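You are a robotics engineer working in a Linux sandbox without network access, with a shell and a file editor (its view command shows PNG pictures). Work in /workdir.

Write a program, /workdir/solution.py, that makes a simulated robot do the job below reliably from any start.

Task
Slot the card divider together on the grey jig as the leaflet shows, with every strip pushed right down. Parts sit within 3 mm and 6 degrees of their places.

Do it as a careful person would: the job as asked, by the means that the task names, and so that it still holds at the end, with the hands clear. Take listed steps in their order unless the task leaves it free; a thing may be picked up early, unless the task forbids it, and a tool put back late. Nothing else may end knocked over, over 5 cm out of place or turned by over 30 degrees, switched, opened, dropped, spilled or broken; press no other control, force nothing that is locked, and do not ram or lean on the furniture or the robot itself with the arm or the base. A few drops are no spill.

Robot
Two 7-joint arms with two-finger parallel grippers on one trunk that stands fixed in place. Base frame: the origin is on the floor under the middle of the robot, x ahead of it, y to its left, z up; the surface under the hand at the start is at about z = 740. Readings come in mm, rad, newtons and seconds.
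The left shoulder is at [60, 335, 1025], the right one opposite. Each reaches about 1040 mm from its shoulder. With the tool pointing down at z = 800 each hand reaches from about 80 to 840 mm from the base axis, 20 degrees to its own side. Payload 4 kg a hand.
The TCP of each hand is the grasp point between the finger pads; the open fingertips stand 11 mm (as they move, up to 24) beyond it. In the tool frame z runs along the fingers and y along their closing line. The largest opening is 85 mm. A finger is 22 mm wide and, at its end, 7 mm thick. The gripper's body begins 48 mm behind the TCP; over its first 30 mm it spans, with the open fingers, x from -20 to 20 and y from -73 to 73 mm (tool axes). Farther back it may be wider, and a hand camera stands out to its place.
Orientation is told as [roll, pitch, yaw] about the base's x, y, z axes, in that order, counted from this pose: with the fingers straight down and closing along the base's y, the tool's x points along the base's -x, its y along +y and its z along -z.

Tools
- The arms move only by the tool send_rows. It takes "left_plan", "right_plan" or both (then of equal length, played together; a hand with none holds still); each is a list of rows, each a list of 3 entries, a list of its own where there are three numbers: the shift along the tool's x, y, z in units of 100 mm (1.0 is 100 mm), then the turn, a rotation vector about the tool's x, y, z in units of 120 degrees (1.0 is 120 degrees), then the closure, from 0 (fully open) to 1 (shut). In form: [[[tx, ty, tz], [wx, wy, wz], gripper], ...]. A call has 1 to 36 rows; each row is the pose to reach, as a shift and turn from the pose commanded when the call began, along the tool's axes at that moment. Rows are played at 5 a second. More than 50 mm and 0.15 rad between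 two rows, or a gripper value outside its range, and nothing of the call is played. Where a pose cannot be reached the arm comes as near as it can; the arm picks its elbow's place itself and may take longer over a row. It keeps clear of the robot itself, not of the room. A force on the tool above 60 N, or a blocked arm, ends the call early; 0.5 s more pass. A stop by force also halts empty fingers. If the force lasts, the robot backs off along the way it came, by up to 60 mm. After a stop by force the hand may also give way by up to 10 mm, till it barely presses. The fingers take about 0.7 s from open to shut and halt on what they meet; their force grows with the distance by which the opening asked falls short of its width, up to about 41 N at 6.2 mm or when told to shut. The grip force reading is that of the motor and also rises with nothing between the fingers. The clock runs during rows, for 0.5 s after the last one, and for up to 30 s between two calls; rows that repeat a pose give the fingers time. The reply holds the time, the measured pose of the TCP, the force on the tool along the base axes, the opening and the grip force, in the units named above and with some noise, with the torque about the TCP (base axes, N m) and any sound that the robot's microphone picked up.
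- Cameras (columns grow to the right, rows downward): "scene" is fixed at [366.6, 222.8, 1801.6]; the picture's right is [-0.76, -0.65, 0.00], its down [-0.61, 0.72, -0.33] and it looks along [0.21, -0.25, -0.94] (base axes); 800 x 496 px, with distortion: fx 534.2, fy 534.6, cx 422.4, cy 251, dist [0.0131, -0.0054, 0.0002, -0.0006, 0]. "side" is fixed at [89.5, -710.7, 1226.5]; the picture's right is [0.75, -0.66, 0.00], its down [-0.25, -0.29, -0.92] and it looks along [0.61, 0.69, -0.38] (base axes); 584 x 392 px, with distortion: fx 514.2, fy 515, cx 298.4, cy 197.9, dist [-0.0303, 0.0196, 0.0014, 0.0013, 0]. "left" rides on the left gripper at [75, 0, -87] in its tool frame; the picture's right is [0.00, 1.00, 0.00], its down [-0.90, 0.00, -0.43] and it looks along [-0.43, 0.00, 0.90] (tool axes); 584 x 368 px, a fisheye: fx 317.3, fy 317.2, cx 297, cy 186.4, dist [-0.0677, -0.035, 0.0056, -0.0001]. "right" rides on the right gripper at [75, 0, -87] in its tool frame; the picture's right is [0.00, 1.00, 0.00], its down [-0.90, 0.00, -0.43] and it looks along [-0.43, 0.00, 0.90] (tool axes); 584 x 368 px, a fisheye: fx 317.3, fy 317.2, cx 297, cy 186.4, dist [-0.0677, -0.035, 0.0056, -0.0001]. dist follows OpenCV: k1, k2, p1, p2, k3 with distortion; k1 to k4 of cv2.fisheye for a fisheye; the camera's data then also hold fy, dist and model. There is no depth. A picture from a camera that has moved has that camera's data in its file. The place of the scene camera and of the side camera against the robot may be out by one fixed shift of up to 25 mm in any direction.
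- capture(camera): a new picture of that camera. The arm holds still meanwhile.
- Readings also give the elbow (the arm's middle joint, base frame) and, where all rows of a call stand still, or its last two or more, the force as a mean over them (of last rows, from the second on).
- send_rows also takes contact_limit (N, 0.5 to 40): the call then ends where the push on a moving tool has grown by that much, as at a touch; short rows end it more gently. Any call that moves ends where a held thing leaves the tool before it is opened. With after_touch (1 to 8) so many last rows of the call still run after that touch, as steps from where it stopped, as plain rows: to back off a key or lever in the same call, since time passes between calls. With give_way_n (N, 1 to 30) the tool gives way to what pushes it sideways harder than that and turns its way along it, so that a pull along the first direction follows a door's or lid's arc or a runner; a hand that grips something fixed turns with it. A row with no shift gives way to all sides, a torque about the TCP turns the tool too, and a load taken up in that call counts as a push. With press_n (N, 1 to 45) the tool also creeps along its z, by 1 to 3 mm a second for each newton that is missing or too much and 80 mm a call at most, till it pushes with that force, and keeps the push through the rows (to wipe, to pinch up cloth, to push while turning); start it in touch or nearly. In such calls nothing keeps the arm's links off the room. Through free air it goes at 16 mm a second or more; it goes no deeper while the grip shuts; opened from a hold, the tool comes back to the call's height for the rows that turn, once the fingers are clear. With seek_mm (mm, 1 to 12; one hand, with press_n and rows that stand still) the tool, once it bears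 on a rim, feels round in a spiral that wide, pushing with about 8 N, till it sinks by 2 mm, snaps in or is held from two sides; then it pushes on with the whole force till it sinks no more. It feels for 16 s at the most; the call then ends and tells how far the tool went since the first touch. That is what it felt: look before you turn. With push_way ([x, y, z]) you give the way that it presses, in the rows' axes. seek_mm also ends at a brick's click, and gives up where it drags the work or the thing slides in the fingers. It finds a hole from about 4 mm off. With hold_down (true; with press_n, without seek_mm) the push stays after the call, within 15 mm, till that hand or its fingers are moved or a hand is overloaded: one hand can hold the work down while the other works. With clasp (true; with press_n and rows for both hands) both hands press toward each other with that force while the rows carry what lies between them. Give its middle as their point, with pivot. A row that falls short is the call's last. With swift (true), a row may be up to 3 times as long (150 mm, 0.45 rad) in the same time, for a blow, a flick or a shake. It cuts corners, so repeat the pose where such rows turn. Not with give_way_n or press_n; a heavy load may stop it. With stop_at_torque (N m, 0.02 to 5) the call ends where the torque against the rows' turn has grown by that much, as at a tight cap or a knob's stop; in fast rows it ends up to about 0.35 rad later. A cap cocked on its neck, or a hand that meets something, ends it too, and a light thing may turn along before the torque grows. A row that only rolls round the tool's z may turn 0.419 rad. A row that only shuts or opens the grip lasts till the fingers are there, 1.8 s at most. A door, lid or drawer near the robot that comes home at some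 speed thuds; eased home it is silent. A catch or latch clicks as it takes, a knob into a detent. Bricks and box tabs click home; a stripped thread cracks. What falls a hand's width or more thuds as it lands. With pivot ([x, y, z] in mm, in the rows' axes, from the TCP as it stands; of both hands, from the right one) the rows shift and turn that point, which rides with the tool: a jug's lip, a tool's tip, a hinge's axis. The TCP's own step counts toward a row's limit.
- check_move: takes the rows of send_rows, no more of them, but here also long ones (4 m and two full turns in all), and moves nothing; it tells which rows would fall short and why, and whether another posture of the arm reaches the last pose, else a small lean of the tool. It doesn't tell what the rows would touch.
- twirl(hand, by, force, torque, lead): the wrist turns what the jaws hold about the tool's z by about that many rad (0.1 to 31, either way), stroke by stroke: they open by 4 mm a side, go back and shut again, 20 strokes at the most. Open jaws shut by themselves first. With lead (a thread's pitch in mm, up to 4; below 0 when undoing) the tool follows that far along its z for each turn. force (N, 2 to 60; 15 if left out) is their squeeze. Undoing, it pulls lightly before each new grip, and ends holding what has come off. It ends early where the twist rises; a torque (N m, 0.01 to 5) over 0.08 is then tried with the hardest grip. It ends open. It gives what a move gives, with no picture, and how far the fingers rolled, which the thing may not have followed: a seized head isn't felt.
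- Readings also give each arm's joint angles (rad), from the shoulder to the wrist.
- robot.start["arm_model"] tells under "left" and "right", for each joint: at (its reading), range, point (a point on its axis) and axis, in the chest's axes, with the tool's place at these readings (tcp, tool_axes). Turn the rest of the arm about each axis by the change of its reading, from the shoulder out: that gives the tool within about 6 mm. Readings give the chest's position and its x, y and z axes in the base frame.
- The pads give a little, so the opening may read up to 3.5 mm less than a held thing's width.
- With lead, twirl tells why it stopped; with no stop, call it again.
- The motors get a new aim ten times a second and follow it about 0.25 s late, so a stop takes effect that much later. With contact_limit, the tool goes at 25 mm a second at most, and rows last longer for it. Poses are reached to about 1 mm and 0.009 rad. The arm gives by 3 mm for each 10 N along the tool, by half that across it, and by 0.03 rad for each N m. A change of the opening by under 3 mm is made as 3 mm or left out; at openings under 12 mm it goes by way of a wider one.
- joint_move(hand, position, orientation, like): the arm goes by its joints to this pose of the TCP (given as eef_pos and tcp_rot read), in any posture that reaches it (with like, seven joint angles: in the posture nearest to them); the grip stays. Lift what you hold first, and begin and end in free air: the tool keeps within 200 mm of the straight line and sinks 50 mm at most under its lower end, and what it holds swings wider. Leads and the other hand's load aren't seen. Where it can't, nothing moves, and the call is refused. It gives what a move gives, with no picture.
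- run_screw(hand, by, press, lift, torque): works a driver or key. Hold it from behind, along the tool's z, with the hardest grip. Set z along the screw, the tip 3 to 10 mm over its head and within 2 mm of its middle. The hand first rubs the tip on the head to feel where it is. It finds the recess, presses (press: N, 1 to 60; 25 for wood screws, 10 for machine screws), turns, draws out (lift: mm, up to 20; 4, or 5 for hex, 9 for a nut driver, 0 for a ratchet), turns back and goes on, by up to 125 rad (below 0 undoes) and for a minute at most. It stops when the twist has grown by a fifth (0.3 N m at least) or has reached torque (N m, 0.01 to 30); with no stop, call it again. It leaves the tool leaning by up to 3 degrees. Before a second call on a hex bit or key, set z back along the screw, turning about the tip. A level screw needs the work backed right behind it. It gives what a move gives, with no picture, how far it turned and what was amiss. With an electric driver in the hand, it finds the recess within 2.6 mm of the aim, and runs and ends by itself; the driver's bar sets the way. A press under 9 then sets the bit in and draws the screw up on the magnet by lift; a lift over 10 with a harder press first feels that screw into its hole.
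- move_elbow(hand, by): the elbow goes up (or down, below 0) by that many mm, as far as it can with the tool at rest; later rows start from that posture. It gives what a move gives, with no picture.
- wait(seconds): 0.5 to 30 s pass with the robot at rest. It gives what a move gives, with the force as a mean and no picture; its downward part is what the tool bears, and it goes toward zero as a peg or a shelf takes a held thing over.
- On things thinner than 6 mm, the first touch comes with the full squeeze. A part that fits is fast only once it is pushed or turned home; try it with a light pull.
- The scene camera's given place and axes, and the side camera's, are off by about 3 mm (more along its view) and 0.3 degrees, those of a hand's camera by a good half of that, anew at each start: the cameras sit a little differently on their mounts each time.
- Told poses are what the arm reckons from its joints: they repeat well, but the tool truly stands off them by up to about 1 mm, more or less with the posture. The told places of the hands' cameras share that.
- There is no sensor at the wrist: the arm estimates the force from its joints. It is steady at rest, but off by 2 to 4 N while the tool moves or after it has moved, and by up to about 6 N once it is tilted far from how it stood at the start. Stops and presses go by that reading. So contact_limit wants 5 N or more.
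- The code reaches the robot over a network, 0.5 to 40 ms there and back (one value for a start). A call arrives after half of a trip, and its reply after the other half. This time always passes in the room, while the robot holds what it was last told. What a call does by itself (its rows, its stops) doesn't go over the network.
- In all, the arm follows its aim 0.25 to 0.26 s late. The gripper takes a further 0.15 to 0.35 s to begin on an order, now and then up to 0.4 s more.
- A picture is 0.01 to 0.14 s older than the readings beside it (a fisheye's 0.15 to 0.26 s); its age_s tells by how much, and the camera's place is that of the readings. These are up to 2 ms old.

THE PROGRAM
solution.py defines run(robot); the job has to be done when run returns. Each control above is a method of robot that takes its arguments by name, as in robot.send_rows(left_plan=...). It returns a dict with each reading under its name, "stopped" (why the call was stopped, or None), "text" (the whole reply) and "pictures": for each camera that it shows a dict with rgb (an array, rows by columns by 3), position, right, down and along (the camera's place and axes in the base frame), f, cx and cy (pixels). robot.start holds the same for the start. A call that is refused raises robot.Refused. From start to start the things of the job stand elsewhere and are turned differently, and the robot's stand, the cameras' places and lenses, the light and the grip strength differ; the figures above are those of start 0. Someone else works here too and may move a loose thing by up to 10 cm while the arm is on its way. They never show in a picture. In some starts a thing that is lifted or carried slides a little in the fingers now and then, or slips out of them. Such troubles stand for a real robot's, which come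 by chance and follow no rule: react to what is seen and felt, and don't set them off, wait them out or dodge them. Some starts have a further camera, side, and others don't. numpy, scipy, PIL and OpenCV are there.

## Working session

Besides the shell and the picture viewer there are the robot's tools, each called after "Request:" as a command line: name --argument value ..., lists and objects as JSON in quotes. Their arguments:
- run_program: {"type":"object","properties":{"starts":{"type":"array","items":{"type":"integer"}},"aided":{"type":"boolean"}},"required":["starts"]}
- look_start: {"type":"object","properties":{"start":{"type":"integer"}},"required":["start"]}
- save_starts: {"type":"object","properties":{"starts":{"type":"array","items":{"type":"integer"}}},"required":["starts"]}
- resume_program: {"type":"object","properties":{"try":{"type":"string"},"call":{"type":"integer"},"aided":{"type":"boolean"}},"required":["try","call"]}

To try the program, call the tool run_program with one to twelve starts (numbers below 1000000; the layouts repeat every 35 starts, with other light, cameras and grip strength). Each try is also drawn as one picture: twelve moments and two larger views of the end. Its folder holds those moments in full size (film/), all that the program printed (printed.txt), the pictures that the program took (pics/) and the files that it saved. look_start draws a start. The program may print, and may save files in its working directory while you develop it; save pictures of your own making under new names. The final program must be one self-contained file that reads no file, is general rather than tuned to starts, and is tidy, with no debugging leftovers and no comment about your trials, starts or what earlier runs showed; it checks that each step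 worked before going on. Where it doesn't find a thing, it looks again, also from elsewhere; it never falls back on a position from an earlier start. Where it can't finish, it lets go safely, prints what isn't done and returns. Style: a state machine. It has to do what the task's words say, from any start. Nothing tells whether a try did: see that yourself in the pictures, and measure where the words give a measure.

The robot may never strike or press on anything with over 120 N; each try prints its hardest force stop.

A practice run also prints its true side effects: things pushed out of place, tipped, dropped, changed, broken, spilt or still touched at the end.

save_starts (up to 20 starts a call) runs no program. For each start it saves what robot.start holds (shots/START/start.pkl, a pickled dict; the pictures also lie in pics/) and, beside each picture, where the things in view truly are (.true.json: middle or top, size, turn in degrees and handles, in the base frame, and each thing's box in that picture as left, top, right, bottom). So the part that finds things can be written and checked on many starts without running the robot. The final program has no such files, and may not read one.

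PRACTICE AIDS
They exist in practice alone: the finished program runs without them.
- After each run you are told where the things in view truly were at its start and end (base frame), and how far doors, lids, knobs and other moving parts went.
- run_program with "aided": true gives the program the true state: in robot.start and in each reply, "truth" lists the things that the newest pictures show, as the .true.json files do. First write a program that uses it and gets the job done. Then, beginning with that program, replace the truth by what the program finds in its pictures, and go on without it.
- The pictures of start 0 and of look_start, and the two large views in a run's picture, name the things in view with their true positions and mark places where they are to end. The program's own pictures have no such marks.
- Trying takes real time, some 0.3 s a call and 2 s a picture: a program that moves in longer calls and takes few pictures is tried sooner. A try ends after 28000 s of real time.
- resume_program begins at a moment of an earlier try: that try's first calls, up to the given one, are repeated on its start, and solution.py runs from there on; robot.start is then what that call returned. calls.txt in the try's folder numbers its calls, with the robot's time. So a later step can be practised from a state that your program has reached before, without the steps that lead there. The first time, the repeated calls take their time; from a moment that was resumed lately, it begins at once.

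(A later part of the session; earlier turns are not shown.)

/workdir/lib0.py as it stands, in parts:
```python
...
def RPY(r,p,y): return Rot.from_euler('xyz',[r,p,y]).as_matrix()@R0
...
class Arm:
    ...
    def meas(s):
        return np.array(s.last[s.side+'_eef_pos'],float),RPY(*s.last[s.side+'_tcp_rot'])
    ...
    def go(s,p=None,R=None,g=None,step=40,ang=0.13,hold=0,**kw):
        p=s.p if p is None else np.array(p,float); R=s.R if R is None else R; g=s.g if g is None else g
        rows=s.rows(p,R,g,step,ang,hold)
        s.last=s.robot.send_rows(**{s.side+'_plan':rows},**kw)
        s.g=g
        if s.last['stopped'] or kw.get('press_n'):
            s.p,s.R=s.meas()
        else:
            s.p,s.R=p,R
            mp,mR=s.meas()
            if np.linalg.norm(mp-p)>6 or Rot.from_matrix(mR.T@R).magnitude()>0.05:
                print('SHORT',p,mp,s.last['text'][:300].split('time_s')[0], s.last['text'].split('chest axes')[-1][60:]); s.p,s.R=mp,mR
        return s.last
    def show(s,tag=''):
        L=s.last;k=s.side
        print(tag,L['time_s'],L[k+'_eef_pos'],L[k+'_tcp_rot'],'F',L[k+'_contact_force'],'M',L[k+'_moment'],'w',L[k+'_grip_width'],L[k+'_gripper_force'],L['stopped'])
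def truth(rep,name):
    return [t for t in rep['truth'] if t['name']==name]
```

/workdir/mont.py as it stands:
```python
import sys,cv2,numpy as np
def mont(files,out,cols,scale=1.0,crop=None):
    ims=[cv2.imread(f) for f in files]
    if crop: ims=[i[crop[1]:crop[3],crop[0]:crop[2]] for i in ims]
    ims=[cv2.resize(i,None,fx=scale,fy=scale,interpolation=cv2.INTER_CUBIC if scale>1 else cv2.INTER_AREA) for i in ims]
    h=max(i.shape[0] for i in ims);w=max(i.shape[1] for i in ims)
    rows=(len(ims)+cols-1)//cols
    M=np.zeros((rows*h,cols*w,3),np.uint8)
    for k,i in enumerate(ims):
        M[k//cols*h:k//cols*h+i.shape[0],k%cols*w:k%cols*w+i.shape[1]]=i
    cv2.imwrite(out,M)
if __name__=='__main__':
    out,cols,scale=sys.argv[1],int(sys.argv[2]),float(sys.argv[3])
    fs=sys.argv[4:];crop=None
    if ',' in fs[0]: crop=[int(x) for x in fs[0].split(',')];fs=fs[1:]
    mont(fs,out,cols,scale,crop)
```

Request:
run_program --starts '[1]' --aided true

```text
start 1: the program ran to its end; ended at 50 s after 39 calls; force stops 0; side effects: none; picture: runs/004_start1/film.png
truly, at the start (base frame, mm): divider jig middle [628.0, 66.0, 763.0], turned -90.0 degrees; long divider strip middle [558.0, 372.0, 781.0], turned -93.0 degrees; long divider strip middle [595.0, 370.0, 781.0], turned -93.0 degrees; long divider strip middle [633.0, 368.0, 781.0], turned -93.0 degrees; long divider strip middle [671.0, 366.0, 781.0], turned -93.0 degrees; long divider strip middle [709.0, 364.0, 781.0], turned -93.0 degrees; short divider strip middle [533.0, -225.0, 781.0], turned -90.0 degrees; short divider strip middle [571.0, -225.0, 781.0], turned -90.0 degrees; short divider strip middle [609.0, -225.0, 781.0], turned -90.0 degrees; short divider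 strip middle [647.0, -225.0, 781.0], turned -90.0 degrees; short divider strip middle [685.0, -225.0, 781.0], turned -90.0 degrees; short divider strip middle [723.0, -225.0, 781.0], turned -90.0 degrees; long strip stand middle [633.0, 368.0, 755.0], turned -93.0 degrees; short strip stand middle [628.0, -225.0, 755.0], turned -90.0 degrees
truly, at the end (base frame, mm): divider jig middle [628.0, 66.0, 763.0], turned -90.0 degrees; long divider strip middle [564.0, 372.0, 781.0], turned -93.0 degrees; long divider strip middle [602.0, 370.0, 781.0], turned -93.0 degrees; long divider strip middle [640.0, 368.0, 781.0], turned -93.0 degrees; long divider strip middle [678.0, 381.0, 781.0], turned -93.0 degrees; long divider strip middle [716.0, 364.0, 781.0], turned -93.0 degrees; short divider strip middle [540.0, -225.0, 781.0], turned -90.0 degrees; short divider strip middle [578.0, -225.0, 781.0], turned -90.0 degrees; short divider strip middle [616.0, -225.0, 781.0], turned -90.0 degrees; short divider strip middle [654.0, -225.0, 781.0], turned -90.0 degrees; short divider strip middle [692.0, -225.0, 781.0], turned -90.0 degrees; short divider strip middle [730.0, -225.0, 781.0], turned -90.0 degrees; short strip stand middle [635.0, -225.0, 755.0], turned -90.0 degrees; long strip stand middle [640.0, 368.0, 755.0], turned -93.0 degrees
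 10.2 [629.0, 145.8, 800.7] [-0.002, -0.595, 1.578] F [0.9, 0.4, -0.5] M [-0.05, 0.41, 0.21] w 85.2 0.2 None
 11.8 [667.6, 239.2, 830.6] [0.002, 0.0, 1.565] F [-0.3, 0.6, 0.7] M [-0.14, -0.01, 0.19] w 0.0 21.1 None
 19.2 [492.7, 65.6, 768.2] [0.002, 0.0, 0.0] F [-1.0, 0.9, -0.1] M [-0.18, -0.04, 0.13] w 0.0 21.4 None
SHORT [516.  66. 769.] [509.5  65.9 768.9]  
pushjig 21.3 [509.5, 65.9, 768.9] [0.003, 0.007, -0.002] F [-10.6, 3.4, 3.6] M [-0.11, 0.13, 0.14] w 0.0 16.8 None
SHORT [488.  66. 769.] [494.6  66.  769.3]  
 26.6 [502.6, 367.8, 764.6] [0.002, -0.002, 0.0] F [-0.7, 0.8, 2.4] M [-0.09, -0.18, 0.15] w 0.0 21.4 None
pushls 28.9 [528.7, 368.1, 765.3] [0.0, -0.002, 0.0] F [-0.7, 0.4, 0.7] M [-0.05, -0.02, 0.1] w 0.0 21.6 None
 35.7 [482.9, -225.7, 765.9] [-0.002, 0.007, -0.002] F [-0.1, -0.1, 0.8] M [0.19, -0.06, 0.21] w 0.0 21.0 None
pushss 38.0 [506.3, -226.0, 766.1] [-0.002, 0.005, -0.002] F [-1.2, -1.6, 2.9] M [0.29, -0.02, 0.05] w 0.0 17.4 None
 43.7 [609.7, -295.1, 880.5] [0.004, 0.002, -1.569] F [-0.4, -1.8, 0.6] M [0.36, -0.28, -0.03] w 85.2 0.0 None
 44.6 [609.3, -324.4, 849.8] [0.002, 0.003, -1.569] F [0.9, -1.3, 1.5] M [0.33, -0.1, -0.09] w 85.2 0.1 None
right hand would fall short: row 3, 4, 5 (row 3: joint 4 at its end (1 is at the shoulder); short by 1.0 mm and 0.157 rad; no clear posture reaches the last pose from here; it does with the tool turned by [-0.192, 0.0, -0.489] rad about the base axes)
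SHORT [ 500. -325.  900.] [ 500.3 -324.7  900.1]  
time_s: 49.7
left_eef_pos: [450.8, 400.2, 999.2]
left_tcp_rot: [0.0, -0.002, 0.0]
left_contact_force: [1.5, 1.3, 0.4]
left_moment: [-0.19, 0.29, 0.27]
left_grip_width: 0.0
left_gripper_force: 21.8
left_joint angles: [-0.998, 0.553, -1.267, 1.689, 0.546, 1.311, 2.766]
left_elbow: [169.1, 516.8, 1386.0]
right_eef_pos: [500.3, -324.7, 900.1]
right_tcp_rot: [0.0, -0.799, -0.002]
right_contact_force: [0.4, -3.5, 1.8]
right_moment: [0.17, -0.08, 0.37]
right_grip_width: 85.2
right_gripper_force: 0.1
right_joint angles: [-0.637, 0.506, -0.873, 2.529, 2.519, 0.695, 0.674]
right_elbow: [216.1, -455.1, 1394.8]
right hand out of reach, approached as far as the arm can: row 3 (row 3: joint 4 at its end (1 is at the shoulder); short by 0.0 mm and 0.105 rad)
right joints allow a turn about the tool's z of: [4.538, -2.443]
chest position: [0.1, -0.0, 1024.7]
chest axes: [[1.0, 0.0, 0.0], [0.0, 1.0, 0.0], [0.0, 0.0, 1.0]]
```

```bash
cd /workdir; cat > e.py <<'E'
import pickle,cv2,numpy as np,sys
S=pickle.load(open(sys.argv[1]+'/shots.pkl','rb'))
for k,(p,r) in S.items():
    cv2.imwrite(f'v/{k}.png',p['rgb'][...,::-1])
    print(k,r['time_s'],[t['centre'][1] for t in r.get('truth',[]) if t['name']=='long divider strip'])
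E
python3 e.py runs/004_start1; python3 mont.py v/b.png 2 1.5 v/jig{2,3,4,5}.png v/ss1.png v/ss2.png
```

```text
Traceback (most recent call last):
  File "/workdir/e.py", line 5, in <module>
    print(k,r['time_s'],[t['centre'][1] for t in r.get('truth',[]) if t['name']=='long divider strip'])
            ~^^^^^^^^^^
KeyError: 'time_s'
[ WARN:0@0.019] global loadsave.cpp:275 findDecoder imread_('v/jig4.png'): can't open/read file: check file path/integrity
[ WARN:0@0.020] global loadsave.cpp:275 findDecoder imread_('v/jig5.png'): can't open/read file: check file path/integrity
[ WARN:0@0.020] global loadsave.cpp:275 findDecoder imread_('v/ss1.png'): can't open/read file: check file path/integrity
[ WARN:0@0.020] global loadsave.cpp:275 findDecoder imread_('v/ss2.png'): can't open/read file: check file path/integrity
Traceback (most recent call last):
  File "/workdir/mont.py", line 16, in <module>
    mont(fs,out,cols,scale,crop)
    ~~~~^^^^^^^^^^^^^^^^^^^^^^^^
  File "/workdir/mont.py", line 5, in mont
    ims=[cv2.resize(i,None,fx=scale,fy=scale,interpolation=cv2.INTER_CUBIC if scale>1 else cv2.INTER_AREA) for i in ims]
         ~~~~~~~~~~^^^^^^^^^^^^^^^^^^^^^^^^^^^^^^^^^^^^^^^^^^^^^^^^^^^^^^^^^^^^^^^^^^^^^^^^^^^^^^^^^^^^^^^
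cv2.error: OpenCV(4.12.0) /io/opencv/modules/imgproc/src/resize.cpp:4208: error: (-215:Assertion failed) !ssize.empty() in function 'resize'
```

View /workdir/v/b.png

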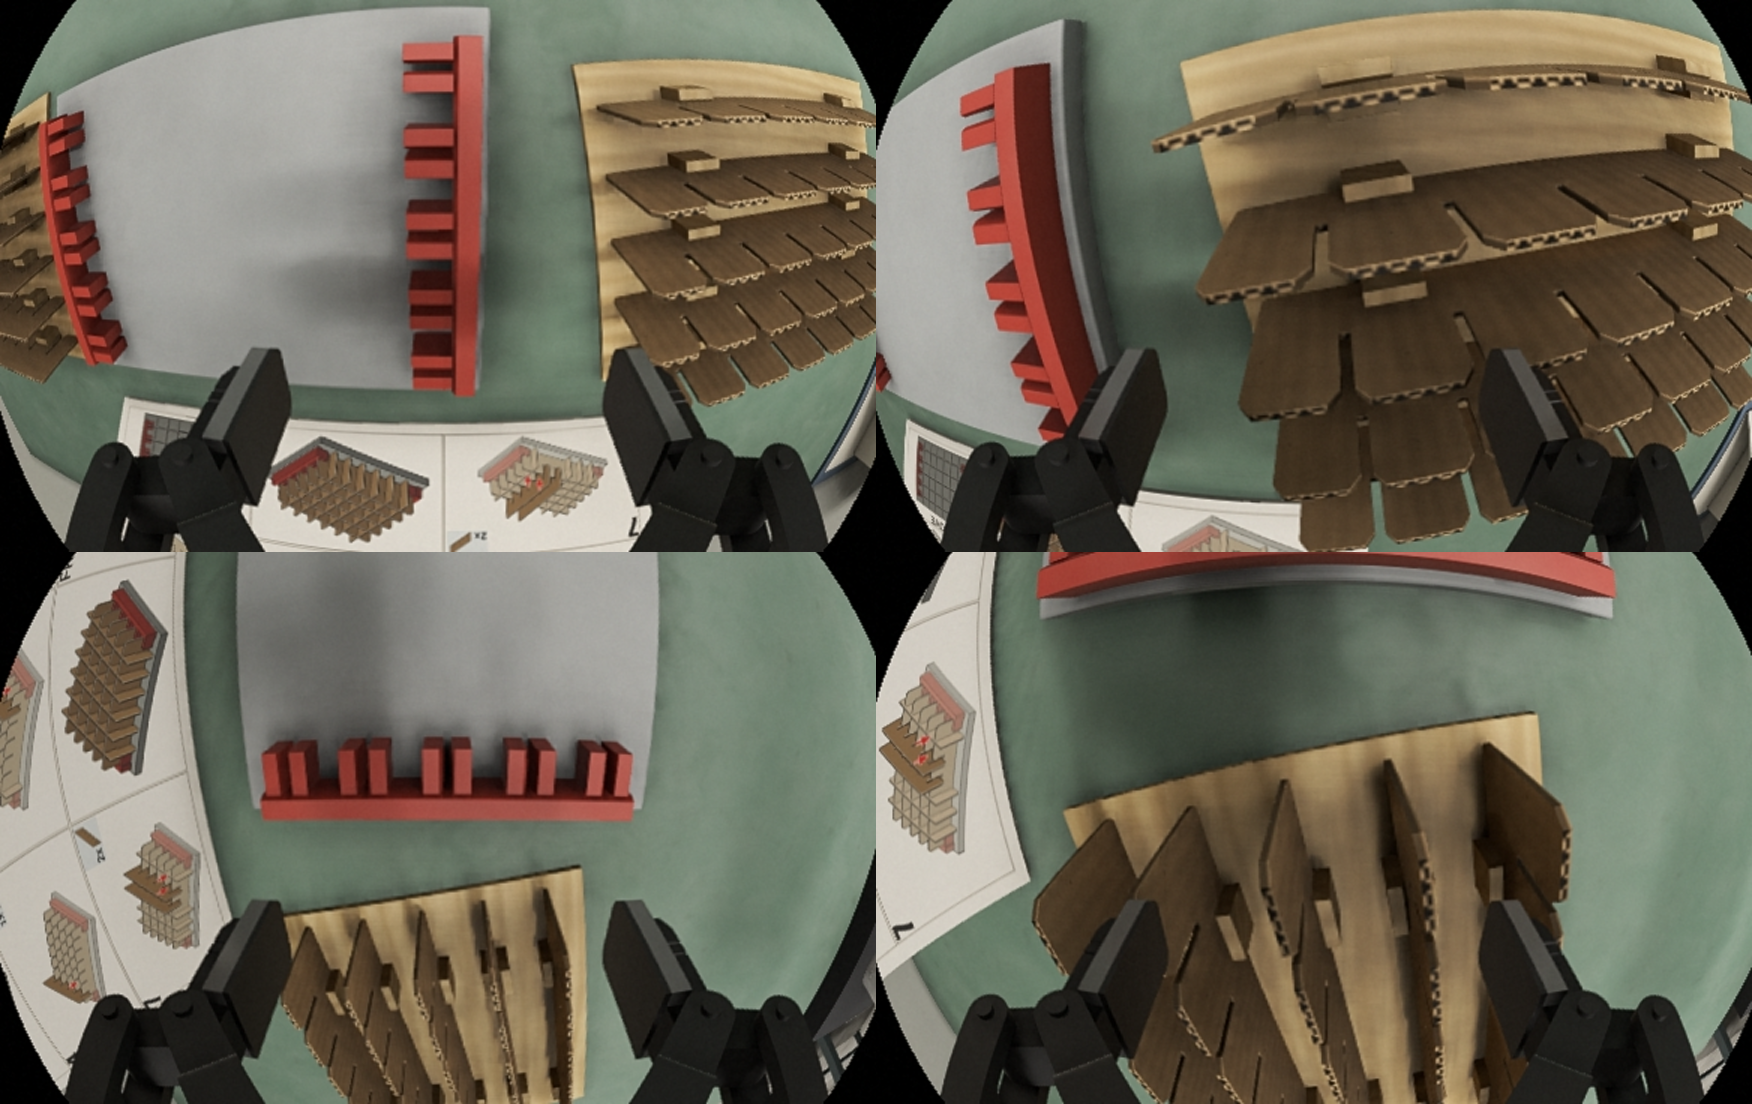

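```bash
cd /workdir; sed -i "s/r\['time_s'\],/list(r) if k=='jig0' else '',/" e.py; python3 e.py runs/004_start1 && python3 mont.py v/b.png 2 1.4 v/jig{2,3,4,5}.png v/ss1.png v/ss2.png
```

```text
jig0 ['stopped', 'text', 'taken', 'truth'] [372.0, 370.0, 368.0, 366.0, 364.0]
jig1  [372.0, 370.0, 368.0, 366.0, 364.0]
jig2  [372.0, 370.0, 368.0, 366.0, 364.0]
jig3  [372.0, 370.0, 368.0, 366.0, 364.0]
jig4  [372.0, 370.0, 368.0, 381.0, 364.0]
jig5  [372.0, 370.0, 368.0, 381.0, 364.0]
jig6  [372.0, 370.0, 368.0, 381.0, 364.0]
ls0  [372.0, 370.0, 368.0, 381.0, 364.0]
ss0  [372.0, 370.0, 368.0, 381.0, 364.0]
ss1  [372.0, 370.0, 368.0, 381.0, 364.0]
ss2  [372.0, 370.0, 368.0, 381.0, 364.0]
```

View /workdir/v/b.png

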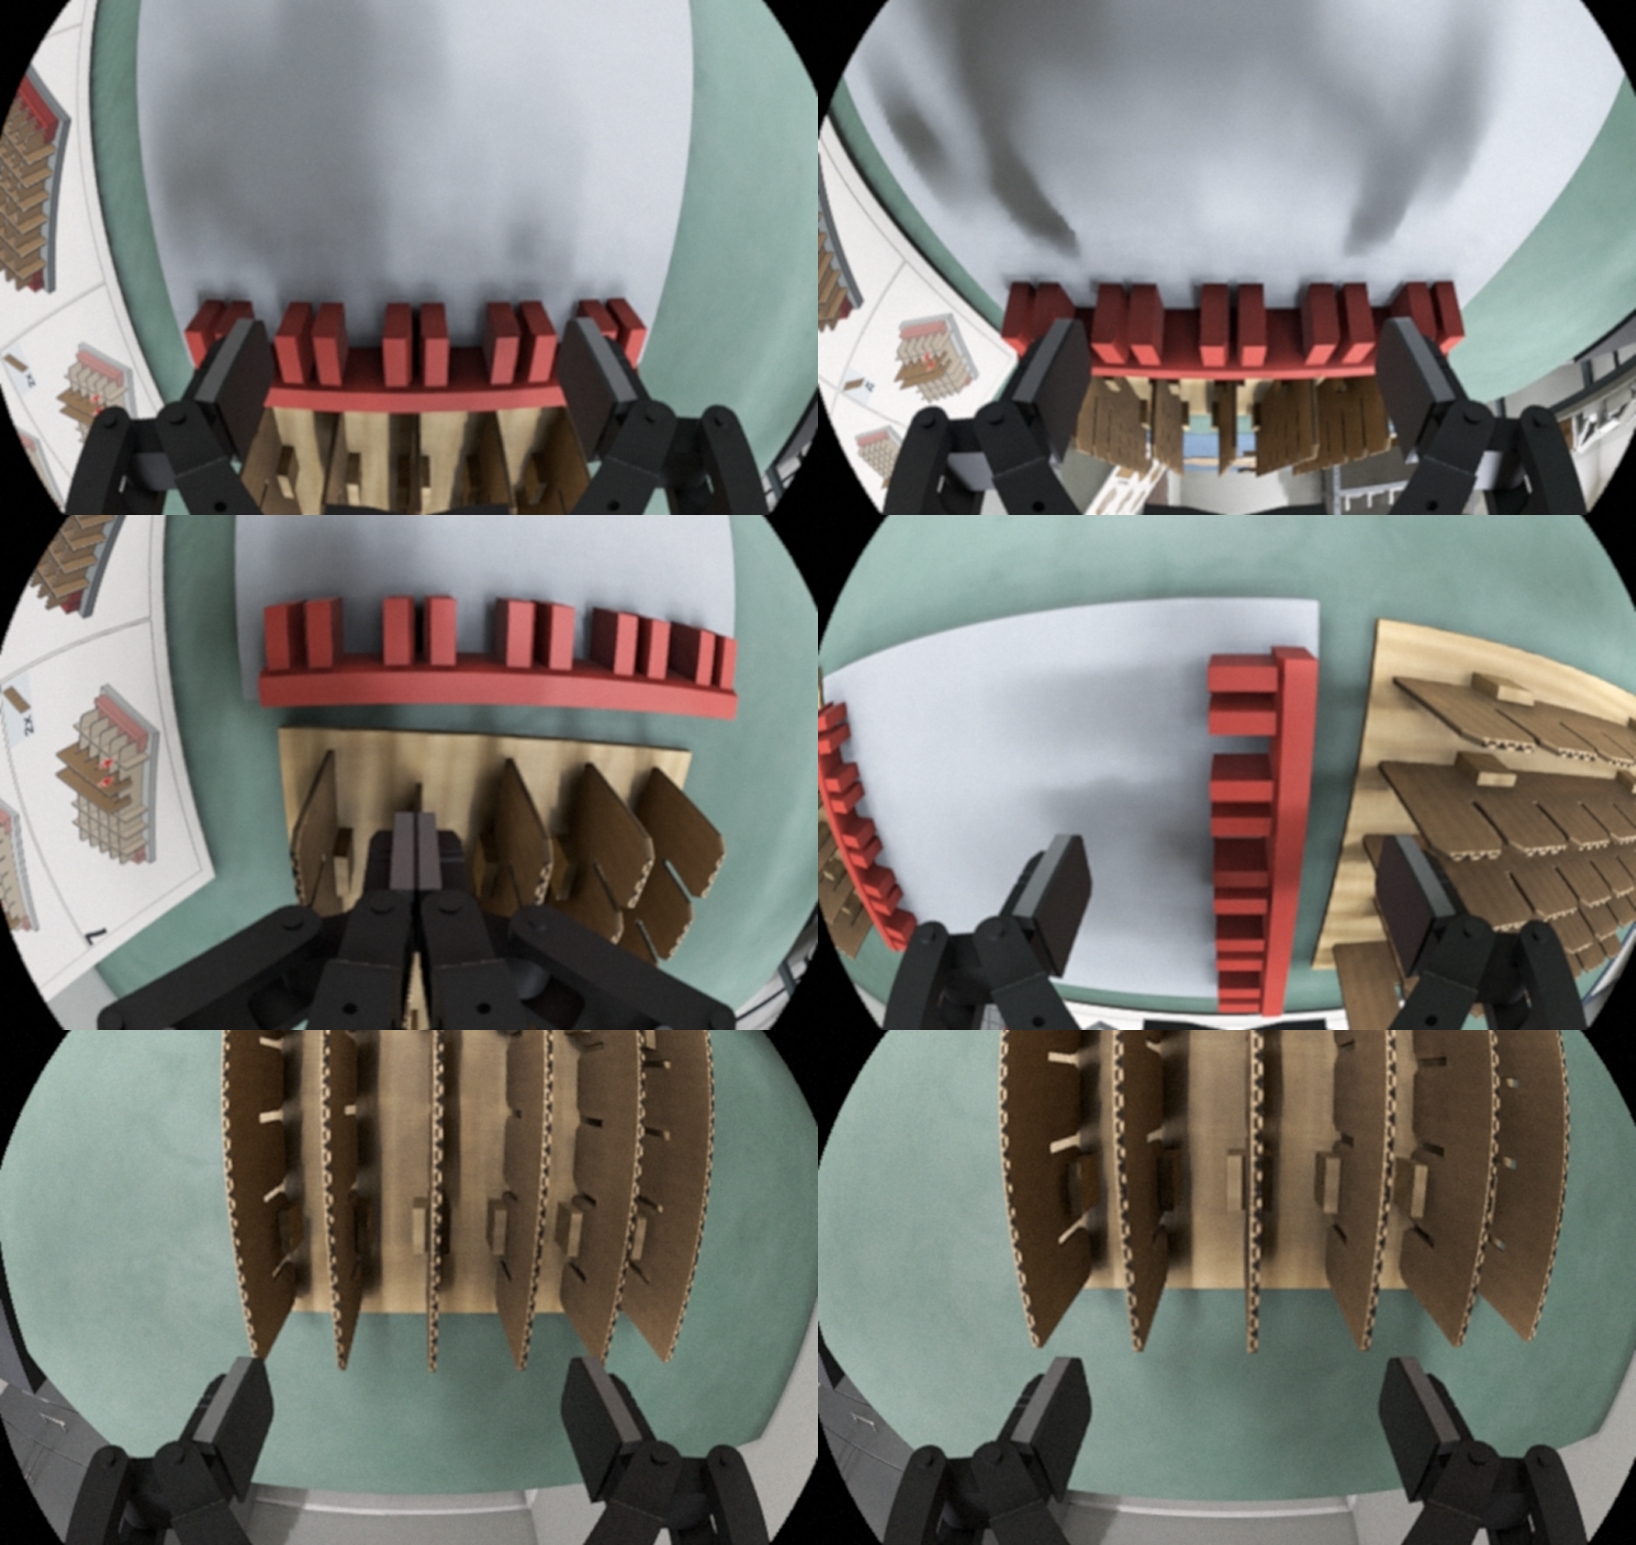

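```bash
cd /workdir; cat > vis0.py <<'E'
import numpy as np, cv2, pickle
from scipy.ndimage import map_coordinates
class Cam:
    def __init__(s,pic):
        s.rgb=pic['rgb'];s.p=np.array(pic['position'],float)
        M=np.array([pic['right'],pic['down'],pic['along']],float).T
        U,_,V=np.linalg.svd(M);s.R=U@V
        s.f=np.array([pic['f'],pic.get('fy',pic['f'])]);s.c=np.array([pic['cx'],pic['cy']]);s.d=np.array(pic.get('dist',[0]*5));s.fish=pic.get('model')=='fisheye'
    def proj(s,P):
        Q=(np.asarray(P,float)-s.p)@s.R
        if s.fish:
            r=np.hypot(Q[...,0],Q[...,1])+1e-9;t=np.arctan2(r,Q[...,2]);t2=t*t;k=s.d
            td=t*(1+t2*(k[0]+t2*(k[1]+t2*(k[2]+t2*k[3]))))
            return Q[...,:2]*(td/r)[...,None]*s.f+s.c
        x=Q[...,0]/Q[...,2];y=Q[...,1]/Q[...,2];r2=x*x+y*y;k1,k2,p1,p2,k3=s.d
        a=1+r2*(k1+r2*(k2+r2*k3))
        return np.stack([x*a+2*p1*x*y+p2*(r2+2*x*x),y*a+p1*(r2+2*y*y)+2*p2*x*y],-1)*s.f+s.c
    def ortho(s,o,u,v,ur,vr,res):
        a=np.arange(ur[0],ur[1],res);b=np.arange(vr[0],vr[1],res)
        P=np.array(o,float)+a[None,:,None]*np.array(u,float)+b[:,None,None]*np.array(v,float)
        uv=s.proj(P).astype(np.float32)
        return cv2.remap(s.rgb,uv[...,0],uv[...,1],cv2.INTER_CUBIC)
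def grid(im,ur,vr,res,st=10):
    im=im[...,::-1].copy()
    for a in range(int(np.ceil(ur[0]/st))*st,int(ur[1]),st):
        x=int(round((a-ur[0])/res));cv2.line(im,(x,0),(x,8),(0,255,255),1);cv2.putText(im,str(a),(x-10,20),0,0.35,(0,255,255))
    for b in range(int(np.ceil(vr[0]/st))*st,int(vr[1]),st):
        y=int(round((b-vr[0])/res));cv2.line(im,(0,y),(8,y),(0,255,255),1);cv2.putText(im,str(b),(10,y+3),0,0.35,(0,255,255))
    return im
E
cat > m1.py <<'E'
from vis0 import *
S=pickle.load(open('runs/003_start0/shots.pkl','rb'))
o=[678,-34,782]
A=Cam(S['jig2'][0]);B=Cam(S['jig0'][0])
ur=(-115,115);vr=(95,150);res=0.16
ims=[grid(c.ortho(o,(1,0,0),(0,1,0),ur,vr,res),ur,vr,res) for c in (A,B)]
ur=(-115,115);vr=(-10,78)
C=Cam(S['short1'][0]);ims.append(grid(C.ortho([581.5,-325,746],(0,1,0),(0,0,1),ur,vr,res),ur,vr,res))
C=Cam(S['long1'][0]);a=np.radians(12);ims.append(grid(C.ortho([592.5-25*np.sin(a),291.7+25*np.cos(a),746],(-np.sin(a),np.cos(a),0),(0,0,1),ur,vr,res),ur,vr,res))
cv2.imwrite('v/a.png',np.vstack(ims))
E
python3 m1.py
```

```text
(no output)
```

View /workdir/v/a.png

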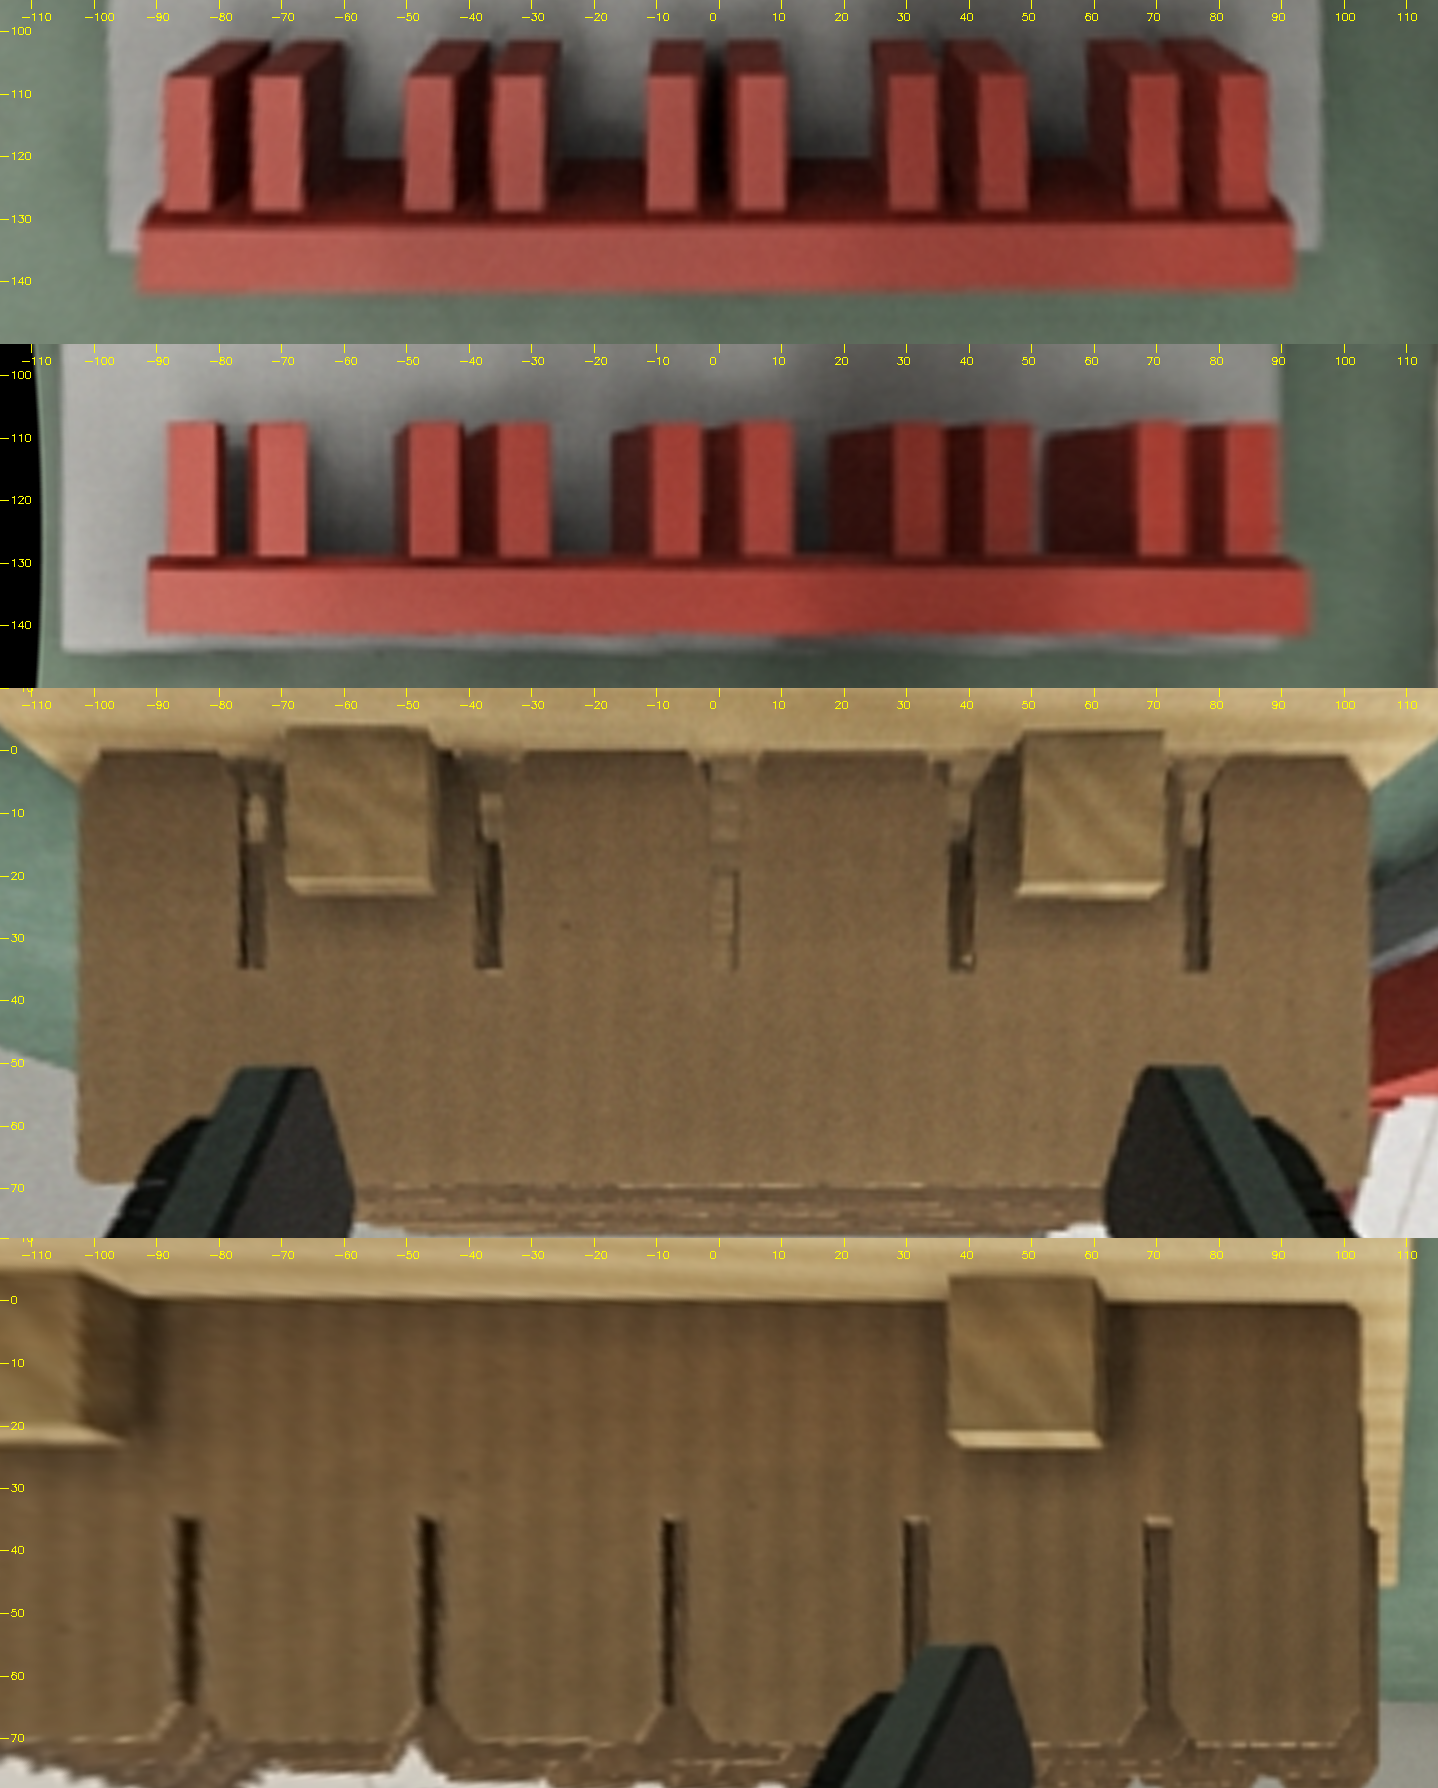

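```bash
cd /workdir; python3 - <<'E'
s=open('lib0.py').read()
a=s.index("            mp,mR=s.meas()\n");b=s.index("        return s.last")
s=s[:a]+"""            if 'out of reach' in s.last['text']: s.p,s.R=s.meas()
        n=note(s.last)
        if n: print('NOTE',n)
"""+s[b:]
s+='''
def note(r):
    return ' | '.join(l for l in r['text'].split('\\n') if not l.startswith(('time_s','left_','right_','chest','left joints','right joints')))
'''
open('lib0.py','w').write(s)
E
cat > ex3.py <<'E'
def run(robot):
    L=Arm(robot,'left');Rr=Arm(robot,'right')
    T=lambda n,r=None:[np.array(t['centre']) for t in truth(r or robot.start,n)]
    jig=T('divider jig')[0]
    Rr.go([450,-450,1050])
    L.go([jig[0]-140,jig[1],850],RPY(0,0,0),1)
    L.go([jig[0]-135,jig[1],769]);L.show()
    for d in (-120,-118,-116,-114,-112,-109,-106,-100,-94):
        r=L.go([jig[0]+d,jig[1],769],step=3,hold=2);L.show('push %d'%(jig[0]+d))
        if r['stopped'] or abs(r['left_contact_force'][0])>35: break
    L.go([jig[0]-140,jig[1],769]);L.go([jig[0]-140,jig[1],880]);L.show()
E
cat lib0.py ex3.py > solution.py
```

```text
(no output)
```

Request:
run_program --starts '[1]' --aided true

```text
start 1: the program ran to its end; ended at 20 s after 14 calls; force stops 0; side effects: none; picture: runs/005_start1/film.png
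truly, at the start (base frame, mm): divider jig middle [628.0, 66.0, 763.0], turned -90.0 degrees; long divider strip middle [558.0, 372.0, 781.0], turned -93.0 degrees; long divider strip middle [595.0, 370.0, 781.0], turned -93.0 degrees; long divider strip middle [633.0, 368.0, 781.0], turned -93.0 degrees; long divider strip middle [671.0, 366.0, 781.0], turned -93.0 degrees; long divider strip middle [709.0, 364.0, 781.0], turned -93.0 degrees; short divider strip middle [533.0, -225.0, 781.0], turned -90.0 degrees; short divider strip middle [571.0, -225.0, 781.0], turned -90.0 degrees; short divider strip middle [609.0, -225.0, 781.0], turned -90.0 degrees; short divider strip middle [647.0, -225.0, 781.0], turned -90.0 degrees; short divider strip middle [685.0, -225.0, 781.0], turned -90.0 degrees; short divider strip middle [723.0, -225.0, 781.0], turned -90.0 degrees; long strip stand middle [633.0, 368.0, 755.0], turned -93.0 degrees; short strip stand middle [628.0, -225.0, 755.0], turned -90.0 degrees
truly, at the end (base frame, mm): divider jig middle [644.0, 66.0, 763.0], turned -90.0 degrees; long divider strip middle [558.0, 372.0, 781.0], turned -93.0 degrees; long divider strip middle [595.0, 370.0, 781.0], turned -93.0 degrees; long divider strip middle [633.0, 368.0, 781.0], turned -93.0 degrees; long divider strip middle [671.0, 366.0, 781.0], turned -93.0 degrees; long divider strip middle [709.0, 364.0, 781.0], turned -93.0 degrees; short divider strip middle [533.0, -225.0, 781.0], turned -90.0 degrees; short divider strip middle [571.0, -225.0, 781.0], turned -90.0 degrees; short divider strip middle [609.0, -225.0, 781.0], turned -90.0 degrees; short divider strip middle [647.0, -225.0, 781.0], turned -90.0 degrees; short divider strip middle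 [685.0, -225.0, 781.0], turned -90.0 degrees; short divider strip middle [723.0, -225.0, 781.0], turned -90.0 degrees; short strip stand middle [628.0, -225.0, 755.0], turned -90.0 degrees; long strip stand middle [633.0, 368.0, 755.0], turned -93.0 degrees; divider leaflet middle [876.0, 104.0, 873.0], turned -90.0 degrees
 6.3 [492.7, 65.8, 768.8] [0.001, -0.002, 0.002] F [0.8, -0.5, 1.1] M [0.06, 0.1, 0.1] w 0.0 21.8 None
push 508 8.2 [508.0, 66.0, 769.4] [0.0, -0.002, 0.002] F [-0.5, -0.1, 1.4] M [-0.01, 0.01, 0.05] w 0.0 21.8 None
push 510 9.4 [509.2, 65.7, 769.9] [0.0, -0.002, 0.002] F [-1.9, 0.4, 0.0] M [-0.11, 0.12, 0.02] w 0.0 22.0 None
push 512 10.5 [509.3, 65.6, 769.5] [0.001, 0.002, 0.0] F [-5.7, 1.4, 1.1] M [-0.11, 0.17, 0.03] w 0.0 16.7 None
push 514 11.6 [509.3, 65.6, 769.6] [0.002, 0.004, 0.0] F [-7.6, 1.9, 1.8] M [-0.1, 0.18, 0.04] w 0.0 17.2 None
push 516 12.7 [509.3, 65.6, 769.6] [0.004, 0.007, 0.0] F [-11.0, 2.8, 3.2] M [-0.08, 0.17, 0.05] w 0.0 16.8 None
push 519 13.8 [509.4, 65.6, 769.6] [0.003, 0.012, -0.002] F [-15.3, 3.7, 4.9] M [-0.08, 0.24, 0.06] w 0.0 17.0 None
push 522 15.0 [512.2, 64.8, 768.2] [0.003, 0.014, -0.003] F [-16.5, 1.1, 4.8] M [0.02, 0.13, 0.16] w 0.0 17.1 None
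push 528 16.3 [519.3, 64.2, 767.6] [0.002, 0.012, -0.005] F [-14.5, -0.1, 1.0] M [-0.11, 0.03, 0.11] w 0.0 16.6 None
push 534 17.6 [525.9, 64.4, 767.4] [0.002, 0.012, -0.003] F [-13.9, 1.3, 0.3] M [-0.15, 0.04, 0.11] w 0.0 17.3 None
 19.8 [487.7, 65.6, 880.4] [0.0, -0.003, 0.002] F [0.5, 0.2, 0.5] M [0.13, 0.2, 0.05] w 0.0 22.2 None
```

```bash
cd /workdir; cat > ex4.py <<'E'
def run(robot):
    L=Arm(robot,'left');Rr=Arm(robot,'right')
    shots={}
    def cap(n,cam):
        r=robot.capture(camera=cam); shots[n]=(r['pictures'][cam],{k:v for k,v in r.items() if k not in('pictures',)})
        return r
    def near(r,name,p):
        ts=truth(r,name)
        if not ts: return None
        return min(ts,key=lambda t:np.linalg.norm(np.array(t['centre'])-p))
    def rel(A,name,tag,r=None):
        r=r or A.last;p,R=A.meas();t=near(r,name,p-[0,0,35])
        if t is None: print(tag,'none');return
        print(tag,A.last['time_s'],'rel',np.round(R.T@(np.array(t['centre'])-p),1),'yaw',t['yaw'],'tilt',t['tilt'],t['foot_top_z'],'F',A.last[A.side+'_contact_force'],'w',A.last[A.side+'_grip_width'],A.last[A.side+'_gripper_force'])
    Rr.go([400,-450,1000]);L.go([450,350,1000],RPY(0,0,1.57),0.76)
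    for kind,A,name in (('L',L,'long divider strip'),('S',Rr,'short divider strip')):
        order=[76,38,0,-38,-76] if kind=='L' else [95,-95,57,19,-19,-57]
        for i,off in enumerate(order):
            r=robot.capture(camera='scene');jig=np.array(truth(r,'divider jig')[0]['centre'])
            ts=[t for t in truth(r,name) if abs(t['centre'][1]-jig[1])>200]
            t=min(ts,key=lambda t:t['centre'][0]);c=np.array(t['centre']);a=np.radians(t['yaw']+90)
            R=RPY(0,0,a+(np.pi/2 if kind=='L' else -np.pi/2))
            p=c+[0,0,34]+(0 if kind=='L' else 19)*np.array([-np.sin(a),np.cos(a),0])
            A.go(p+[0,0,95],R,0.76);A.go(p,step=20)
            A.go(g=1,hold=3);rel(A,name,f'{kind}{i} grip')
            if i<2: cap(f'{kind}{i}a',A.side)
            A.go(p+[0,0,95],step=20);rel(A,name,'   lift')
            if kind=='L': q=jig+[off,0,62];R=RPY(0,0,np.pi/2);h=38
            else: q=jig+[-19,off,62];R=RPY(0,0,0);h=78
            A.go(q+[0,0,85],R);A.go(q+[0,0,h]);rel(A,name,'   hover',cap(f'{kind}{i}b',A.side));print('      ',np.round(A.meas()[0]-A.p,1),A.last[A.side+'_tcp_rot'],A.last[A.side+'_joint angles'])
            for z in ([20,8,0,-3] if kind=='L' else [55,40,30,20,10,0,-3]):
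                A.go(q+[0,0,z],step=5,hold=2,contact_limit=25);rel(A,name,f'   z{z} {A.meas()[0][2]-q[2]:.1f}')
                if A.last['stopped']: break
            A.go(g=0.82,hold=3);A.go(q+[0,0,95],step=20)
            t=near(A.last,name,q+[0 if kind=='L' else 19,0,-34]);print('   END',np.array(t['centre'])-jig,t['yaw'],t['tilt'],t['foot_top_z'])
        cap(kind+'end',A.side)
        A.go([450,350 if kind=='L' else -350,1000])
    pickle.dump(shots,open('shots.pkl','wb'))
E
cat lib0.py ex4.py > solution.py
```

```text
(no output)
```

Request:
run_program --starts '[17]' --aided true

```text
start 17: the program ran to its end; ended at 262 s after 182 calls; force stops 0; side effects: none; picture: runs/006_start17/film.png
truly, at the start (base frame, mm): divider jig middle [628.0, 16.0, 763.0], turned -90.0 degrees; long divider strip middle [548.0, 364.0, 781.0], turned -96.0 degrees; long divider strip middle [585.0, 360.0, 781.0], turned -96.0 degrees; long divider strip middle [623.0, 357.0, 781.0], turned -96.0 degrees; long divider strip middle [661.0, 353.0, 781.0], turned -96.0 degrees; long divider strip middle [699.0, 349.0, 781.0], turned -96.0 degrees; short divider strip middle [533.0, -275.0, 781.0], turned -90.0 degrees; short divider strip middle [571.0, -275.0, 781.0], turned -90.0 degrees; short divider strip middle [609.0, -275.0, 781.0], turned -90.0 degrees; short divider strip middle [647.0, -275.0, 781.0], turned -90.0 degrees; short divider strip middle [685.0, -275.0, 781.0], turned -90.0 degrees; short divider strip middle [723.0, -275.0, 781.0], turned -90.0 degrees; short strip stand middle [628.0, -275.0, 755.0], turned -90.0 degrees; long strip stand middle [623.0, 357.0, 755.0], turned -96.0 degrees; divider leaflet middle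 [862.0, 76.0, 873.0], turned -89.0 degrees
truly, at the end (base frame, mm): divider jig middle [628.0, 16.0, 763.0], turned -90.0 degrees; long divider strip middle [704.0, 17.0, 795.0], turned -90.0 degrees; long divider strip middle [666.0, 17.0, 795.0], turned -90.0 degrees; long divider strip middle [628.0, 17.0, 795.0], turned -90.0 degrees; long divider strip middle [590.0, 17.0, 795.0], turned -90.0 degrees; long divider strip middle [552.0, 16.0, 795.0], turned -90.0 degrees; short divider strip middle [628.0, 112.0, 795.0], turned 0.0 degrees; short divider strip middle [629.0, 74.0, 795.0], turned 0.0 degrees; short divider strip middle [629.0, -2.0, 795.0], turned 0.0 degrees; short divider strip middle [629.0, -40.0, 795.0], turned 0.0 degrees; short divider strip middle [685.0, -275.0, 781.0], turned -90.0 degrees; short divider strip middle [723.0, -275.0, 781.0], turned -90.0 degrees; long strip stand middle [624.0, 357.0, 755.0], turned -96.0 degrees; short strip stand middle [628.0, -275.0, 755.0], turned -90.0 degrees
0.0 tilt 0 [760.0, 830.0] F [-0.3, 2.3, 1.1] w 0.0 28.8
   z-3 -3.6 206.3 rel [-19.7  39.4  26.3] yaw 0.0 tilt 0 [760.0, 830.0] F [0.5, 2.0, 1.3] w 0.0 29.4
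   END [ 1. 58. 32.] 0.0 0 [760.0, 830.0]
S4 grip 215.9 rel [-18.6  -0.1  33.7] yaw -90.0 tilt 0 [746.0, 816.0] F [-0.8, 1.4, 1.0] w 2.8 30.8
   lift 217.4 rel [-18.6   0.3  34. ] yaw -90.0 tilt 0 [841.0, 911.0] F [-0.5, 0.8, -0.8] w 2.8 30.5
   hover 221.2 rel [-19.4   0.6  33.6] yaw 0.0 tilt 0 [834.0, 904.0] F [0.5, -0.2, 1.5] w 2.8 30.7
       [ 0.6 -0.5 -0.4] [-0.001, 0.0, -0.004] [0.241, 1.065, -0.925, 0.857, 0.777, 1.491, 2.246]
   z55 54.8 223.1 rel [-18.7   1.1  33.8] yaw 0.0 tilt 0 [811.0, 881.0] F [0.7, 2.3, 1.1] w 2.8 30.6
   z40 39.9 224.6 rel [-19.    0.6  33.9] yaw 0.0 tilt 0 [796.0, 866.0] F [0.2, -0.1, 0.3] w 2.8 31.2
   z30 29.8 225.9 rel [-19.1   0.6  33.8] yaw 0.0 tilt 0 [786.0, 856.0] F [-0.2, 0.3, 1.0] w 2.8 30.9
   z20 19.7 227.2 rel [-19.1   1.3  33.7] yaw 0.0 tilt 0 [776.0, 846.0] F [0.6, 1.6, 0.8] w 2.8 30.6
   z10 9.5 228.5 rel [-18.8   0.4  33.5] yaw 0.0 tilt 0 [766.0, 836.0] F [0.2, 1.3, 1.3] w 2.8 31.0
   z0 3.7 229.8 rel [-19.2   0.6  33.7] yaw 0.0 tilt 0 [760.0, 830.0] F [-1.7, 1.8, 5.8] w 2.8 31.0
   z-3 3.6 230.9 rel [-19.1   0.5  33.7] yaw 0.0 tilt 0 [760.0, 830.0] F [-2.4, 0.5, 11.8] w 2.8 30.2
   END [  1. -18.  32.] 0.0 0 [760.0, 830.0]
S5 grip 241.2 rel [-18.8  -0.   33.6] yaw -90.0 tilt 0 [746.0, 816.0] F [-0.1, 1.1, 0.6] w 2.8 30.4
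   lift 242.7 rel [-18.7  -0.1  33.4] yaw -90.0 tilt 0 [841.0, 912.0] F [-0.1, 1.5, 0.2] w 2.8 30.5
   hover 246.5 rel [-19.    1.3  33.3] yaw 0.0 tilt 0 [834.0, 904.0] F [0.5, 0.6, 0.1] w 2.8 30.4
       [ 0.1 -0.3 -0.6] [-0.002, 0.003, 0.002] [0.141, 1.037, -0.963, 0.967, 0.789, 1.457, 2.253]
   z55 54.4 248.4 rel [-18.4   0.4  33.4] yaw 0.0 tilt 0 [811.0, 881.0] F [-0.3, 1.7, 2.1] w 2.8 29.8
   z40 39.8 249.9 rel [-18.8   1.3  33.8] yaw 0.0 tilt 0 [796.0, 866.0] F [0.8, 0.4, 1.3] w 2.8 30.7
   z30 29.8 251.2 rel [-18.7   1.4  33.8] yaw 0.0 tilt 0 [786.0, 856.0] F [-0.5, -0.3, 1.2] w 2.8 30.8
   z20 20.4 252.6 rel [-18.9   1.1  34.4] yaw 0.0 tilt 0 [776.0, 847.0] F [-0.2, 0.1, 0.8] w 2.8 30.2
   z10 9.7 253.9 rel [-18.9   1.3  33.7] yaw 0.0 tilt 0 [766.0, 836.0] F [1.2, 1.3, -0.1] w 2.8 30.6
   z0 3.5 255.2 rel [-18.4   1.1  33.5] yaw 0.0 tilt 0 [760.0, 830.0] F [0.0, 1.4, 6.4] w 2.8 31.2
   z-3 3.5 256.3 rel [-18.4   0.9  33.5] yaw 0.0 tilt 0 [760.0, 830.0] F [-2.2, 0.3, 11.2] w 2.8 30.2
   END [  1. -56.  32.] 0.0 0 [760.0, 830.0]
```

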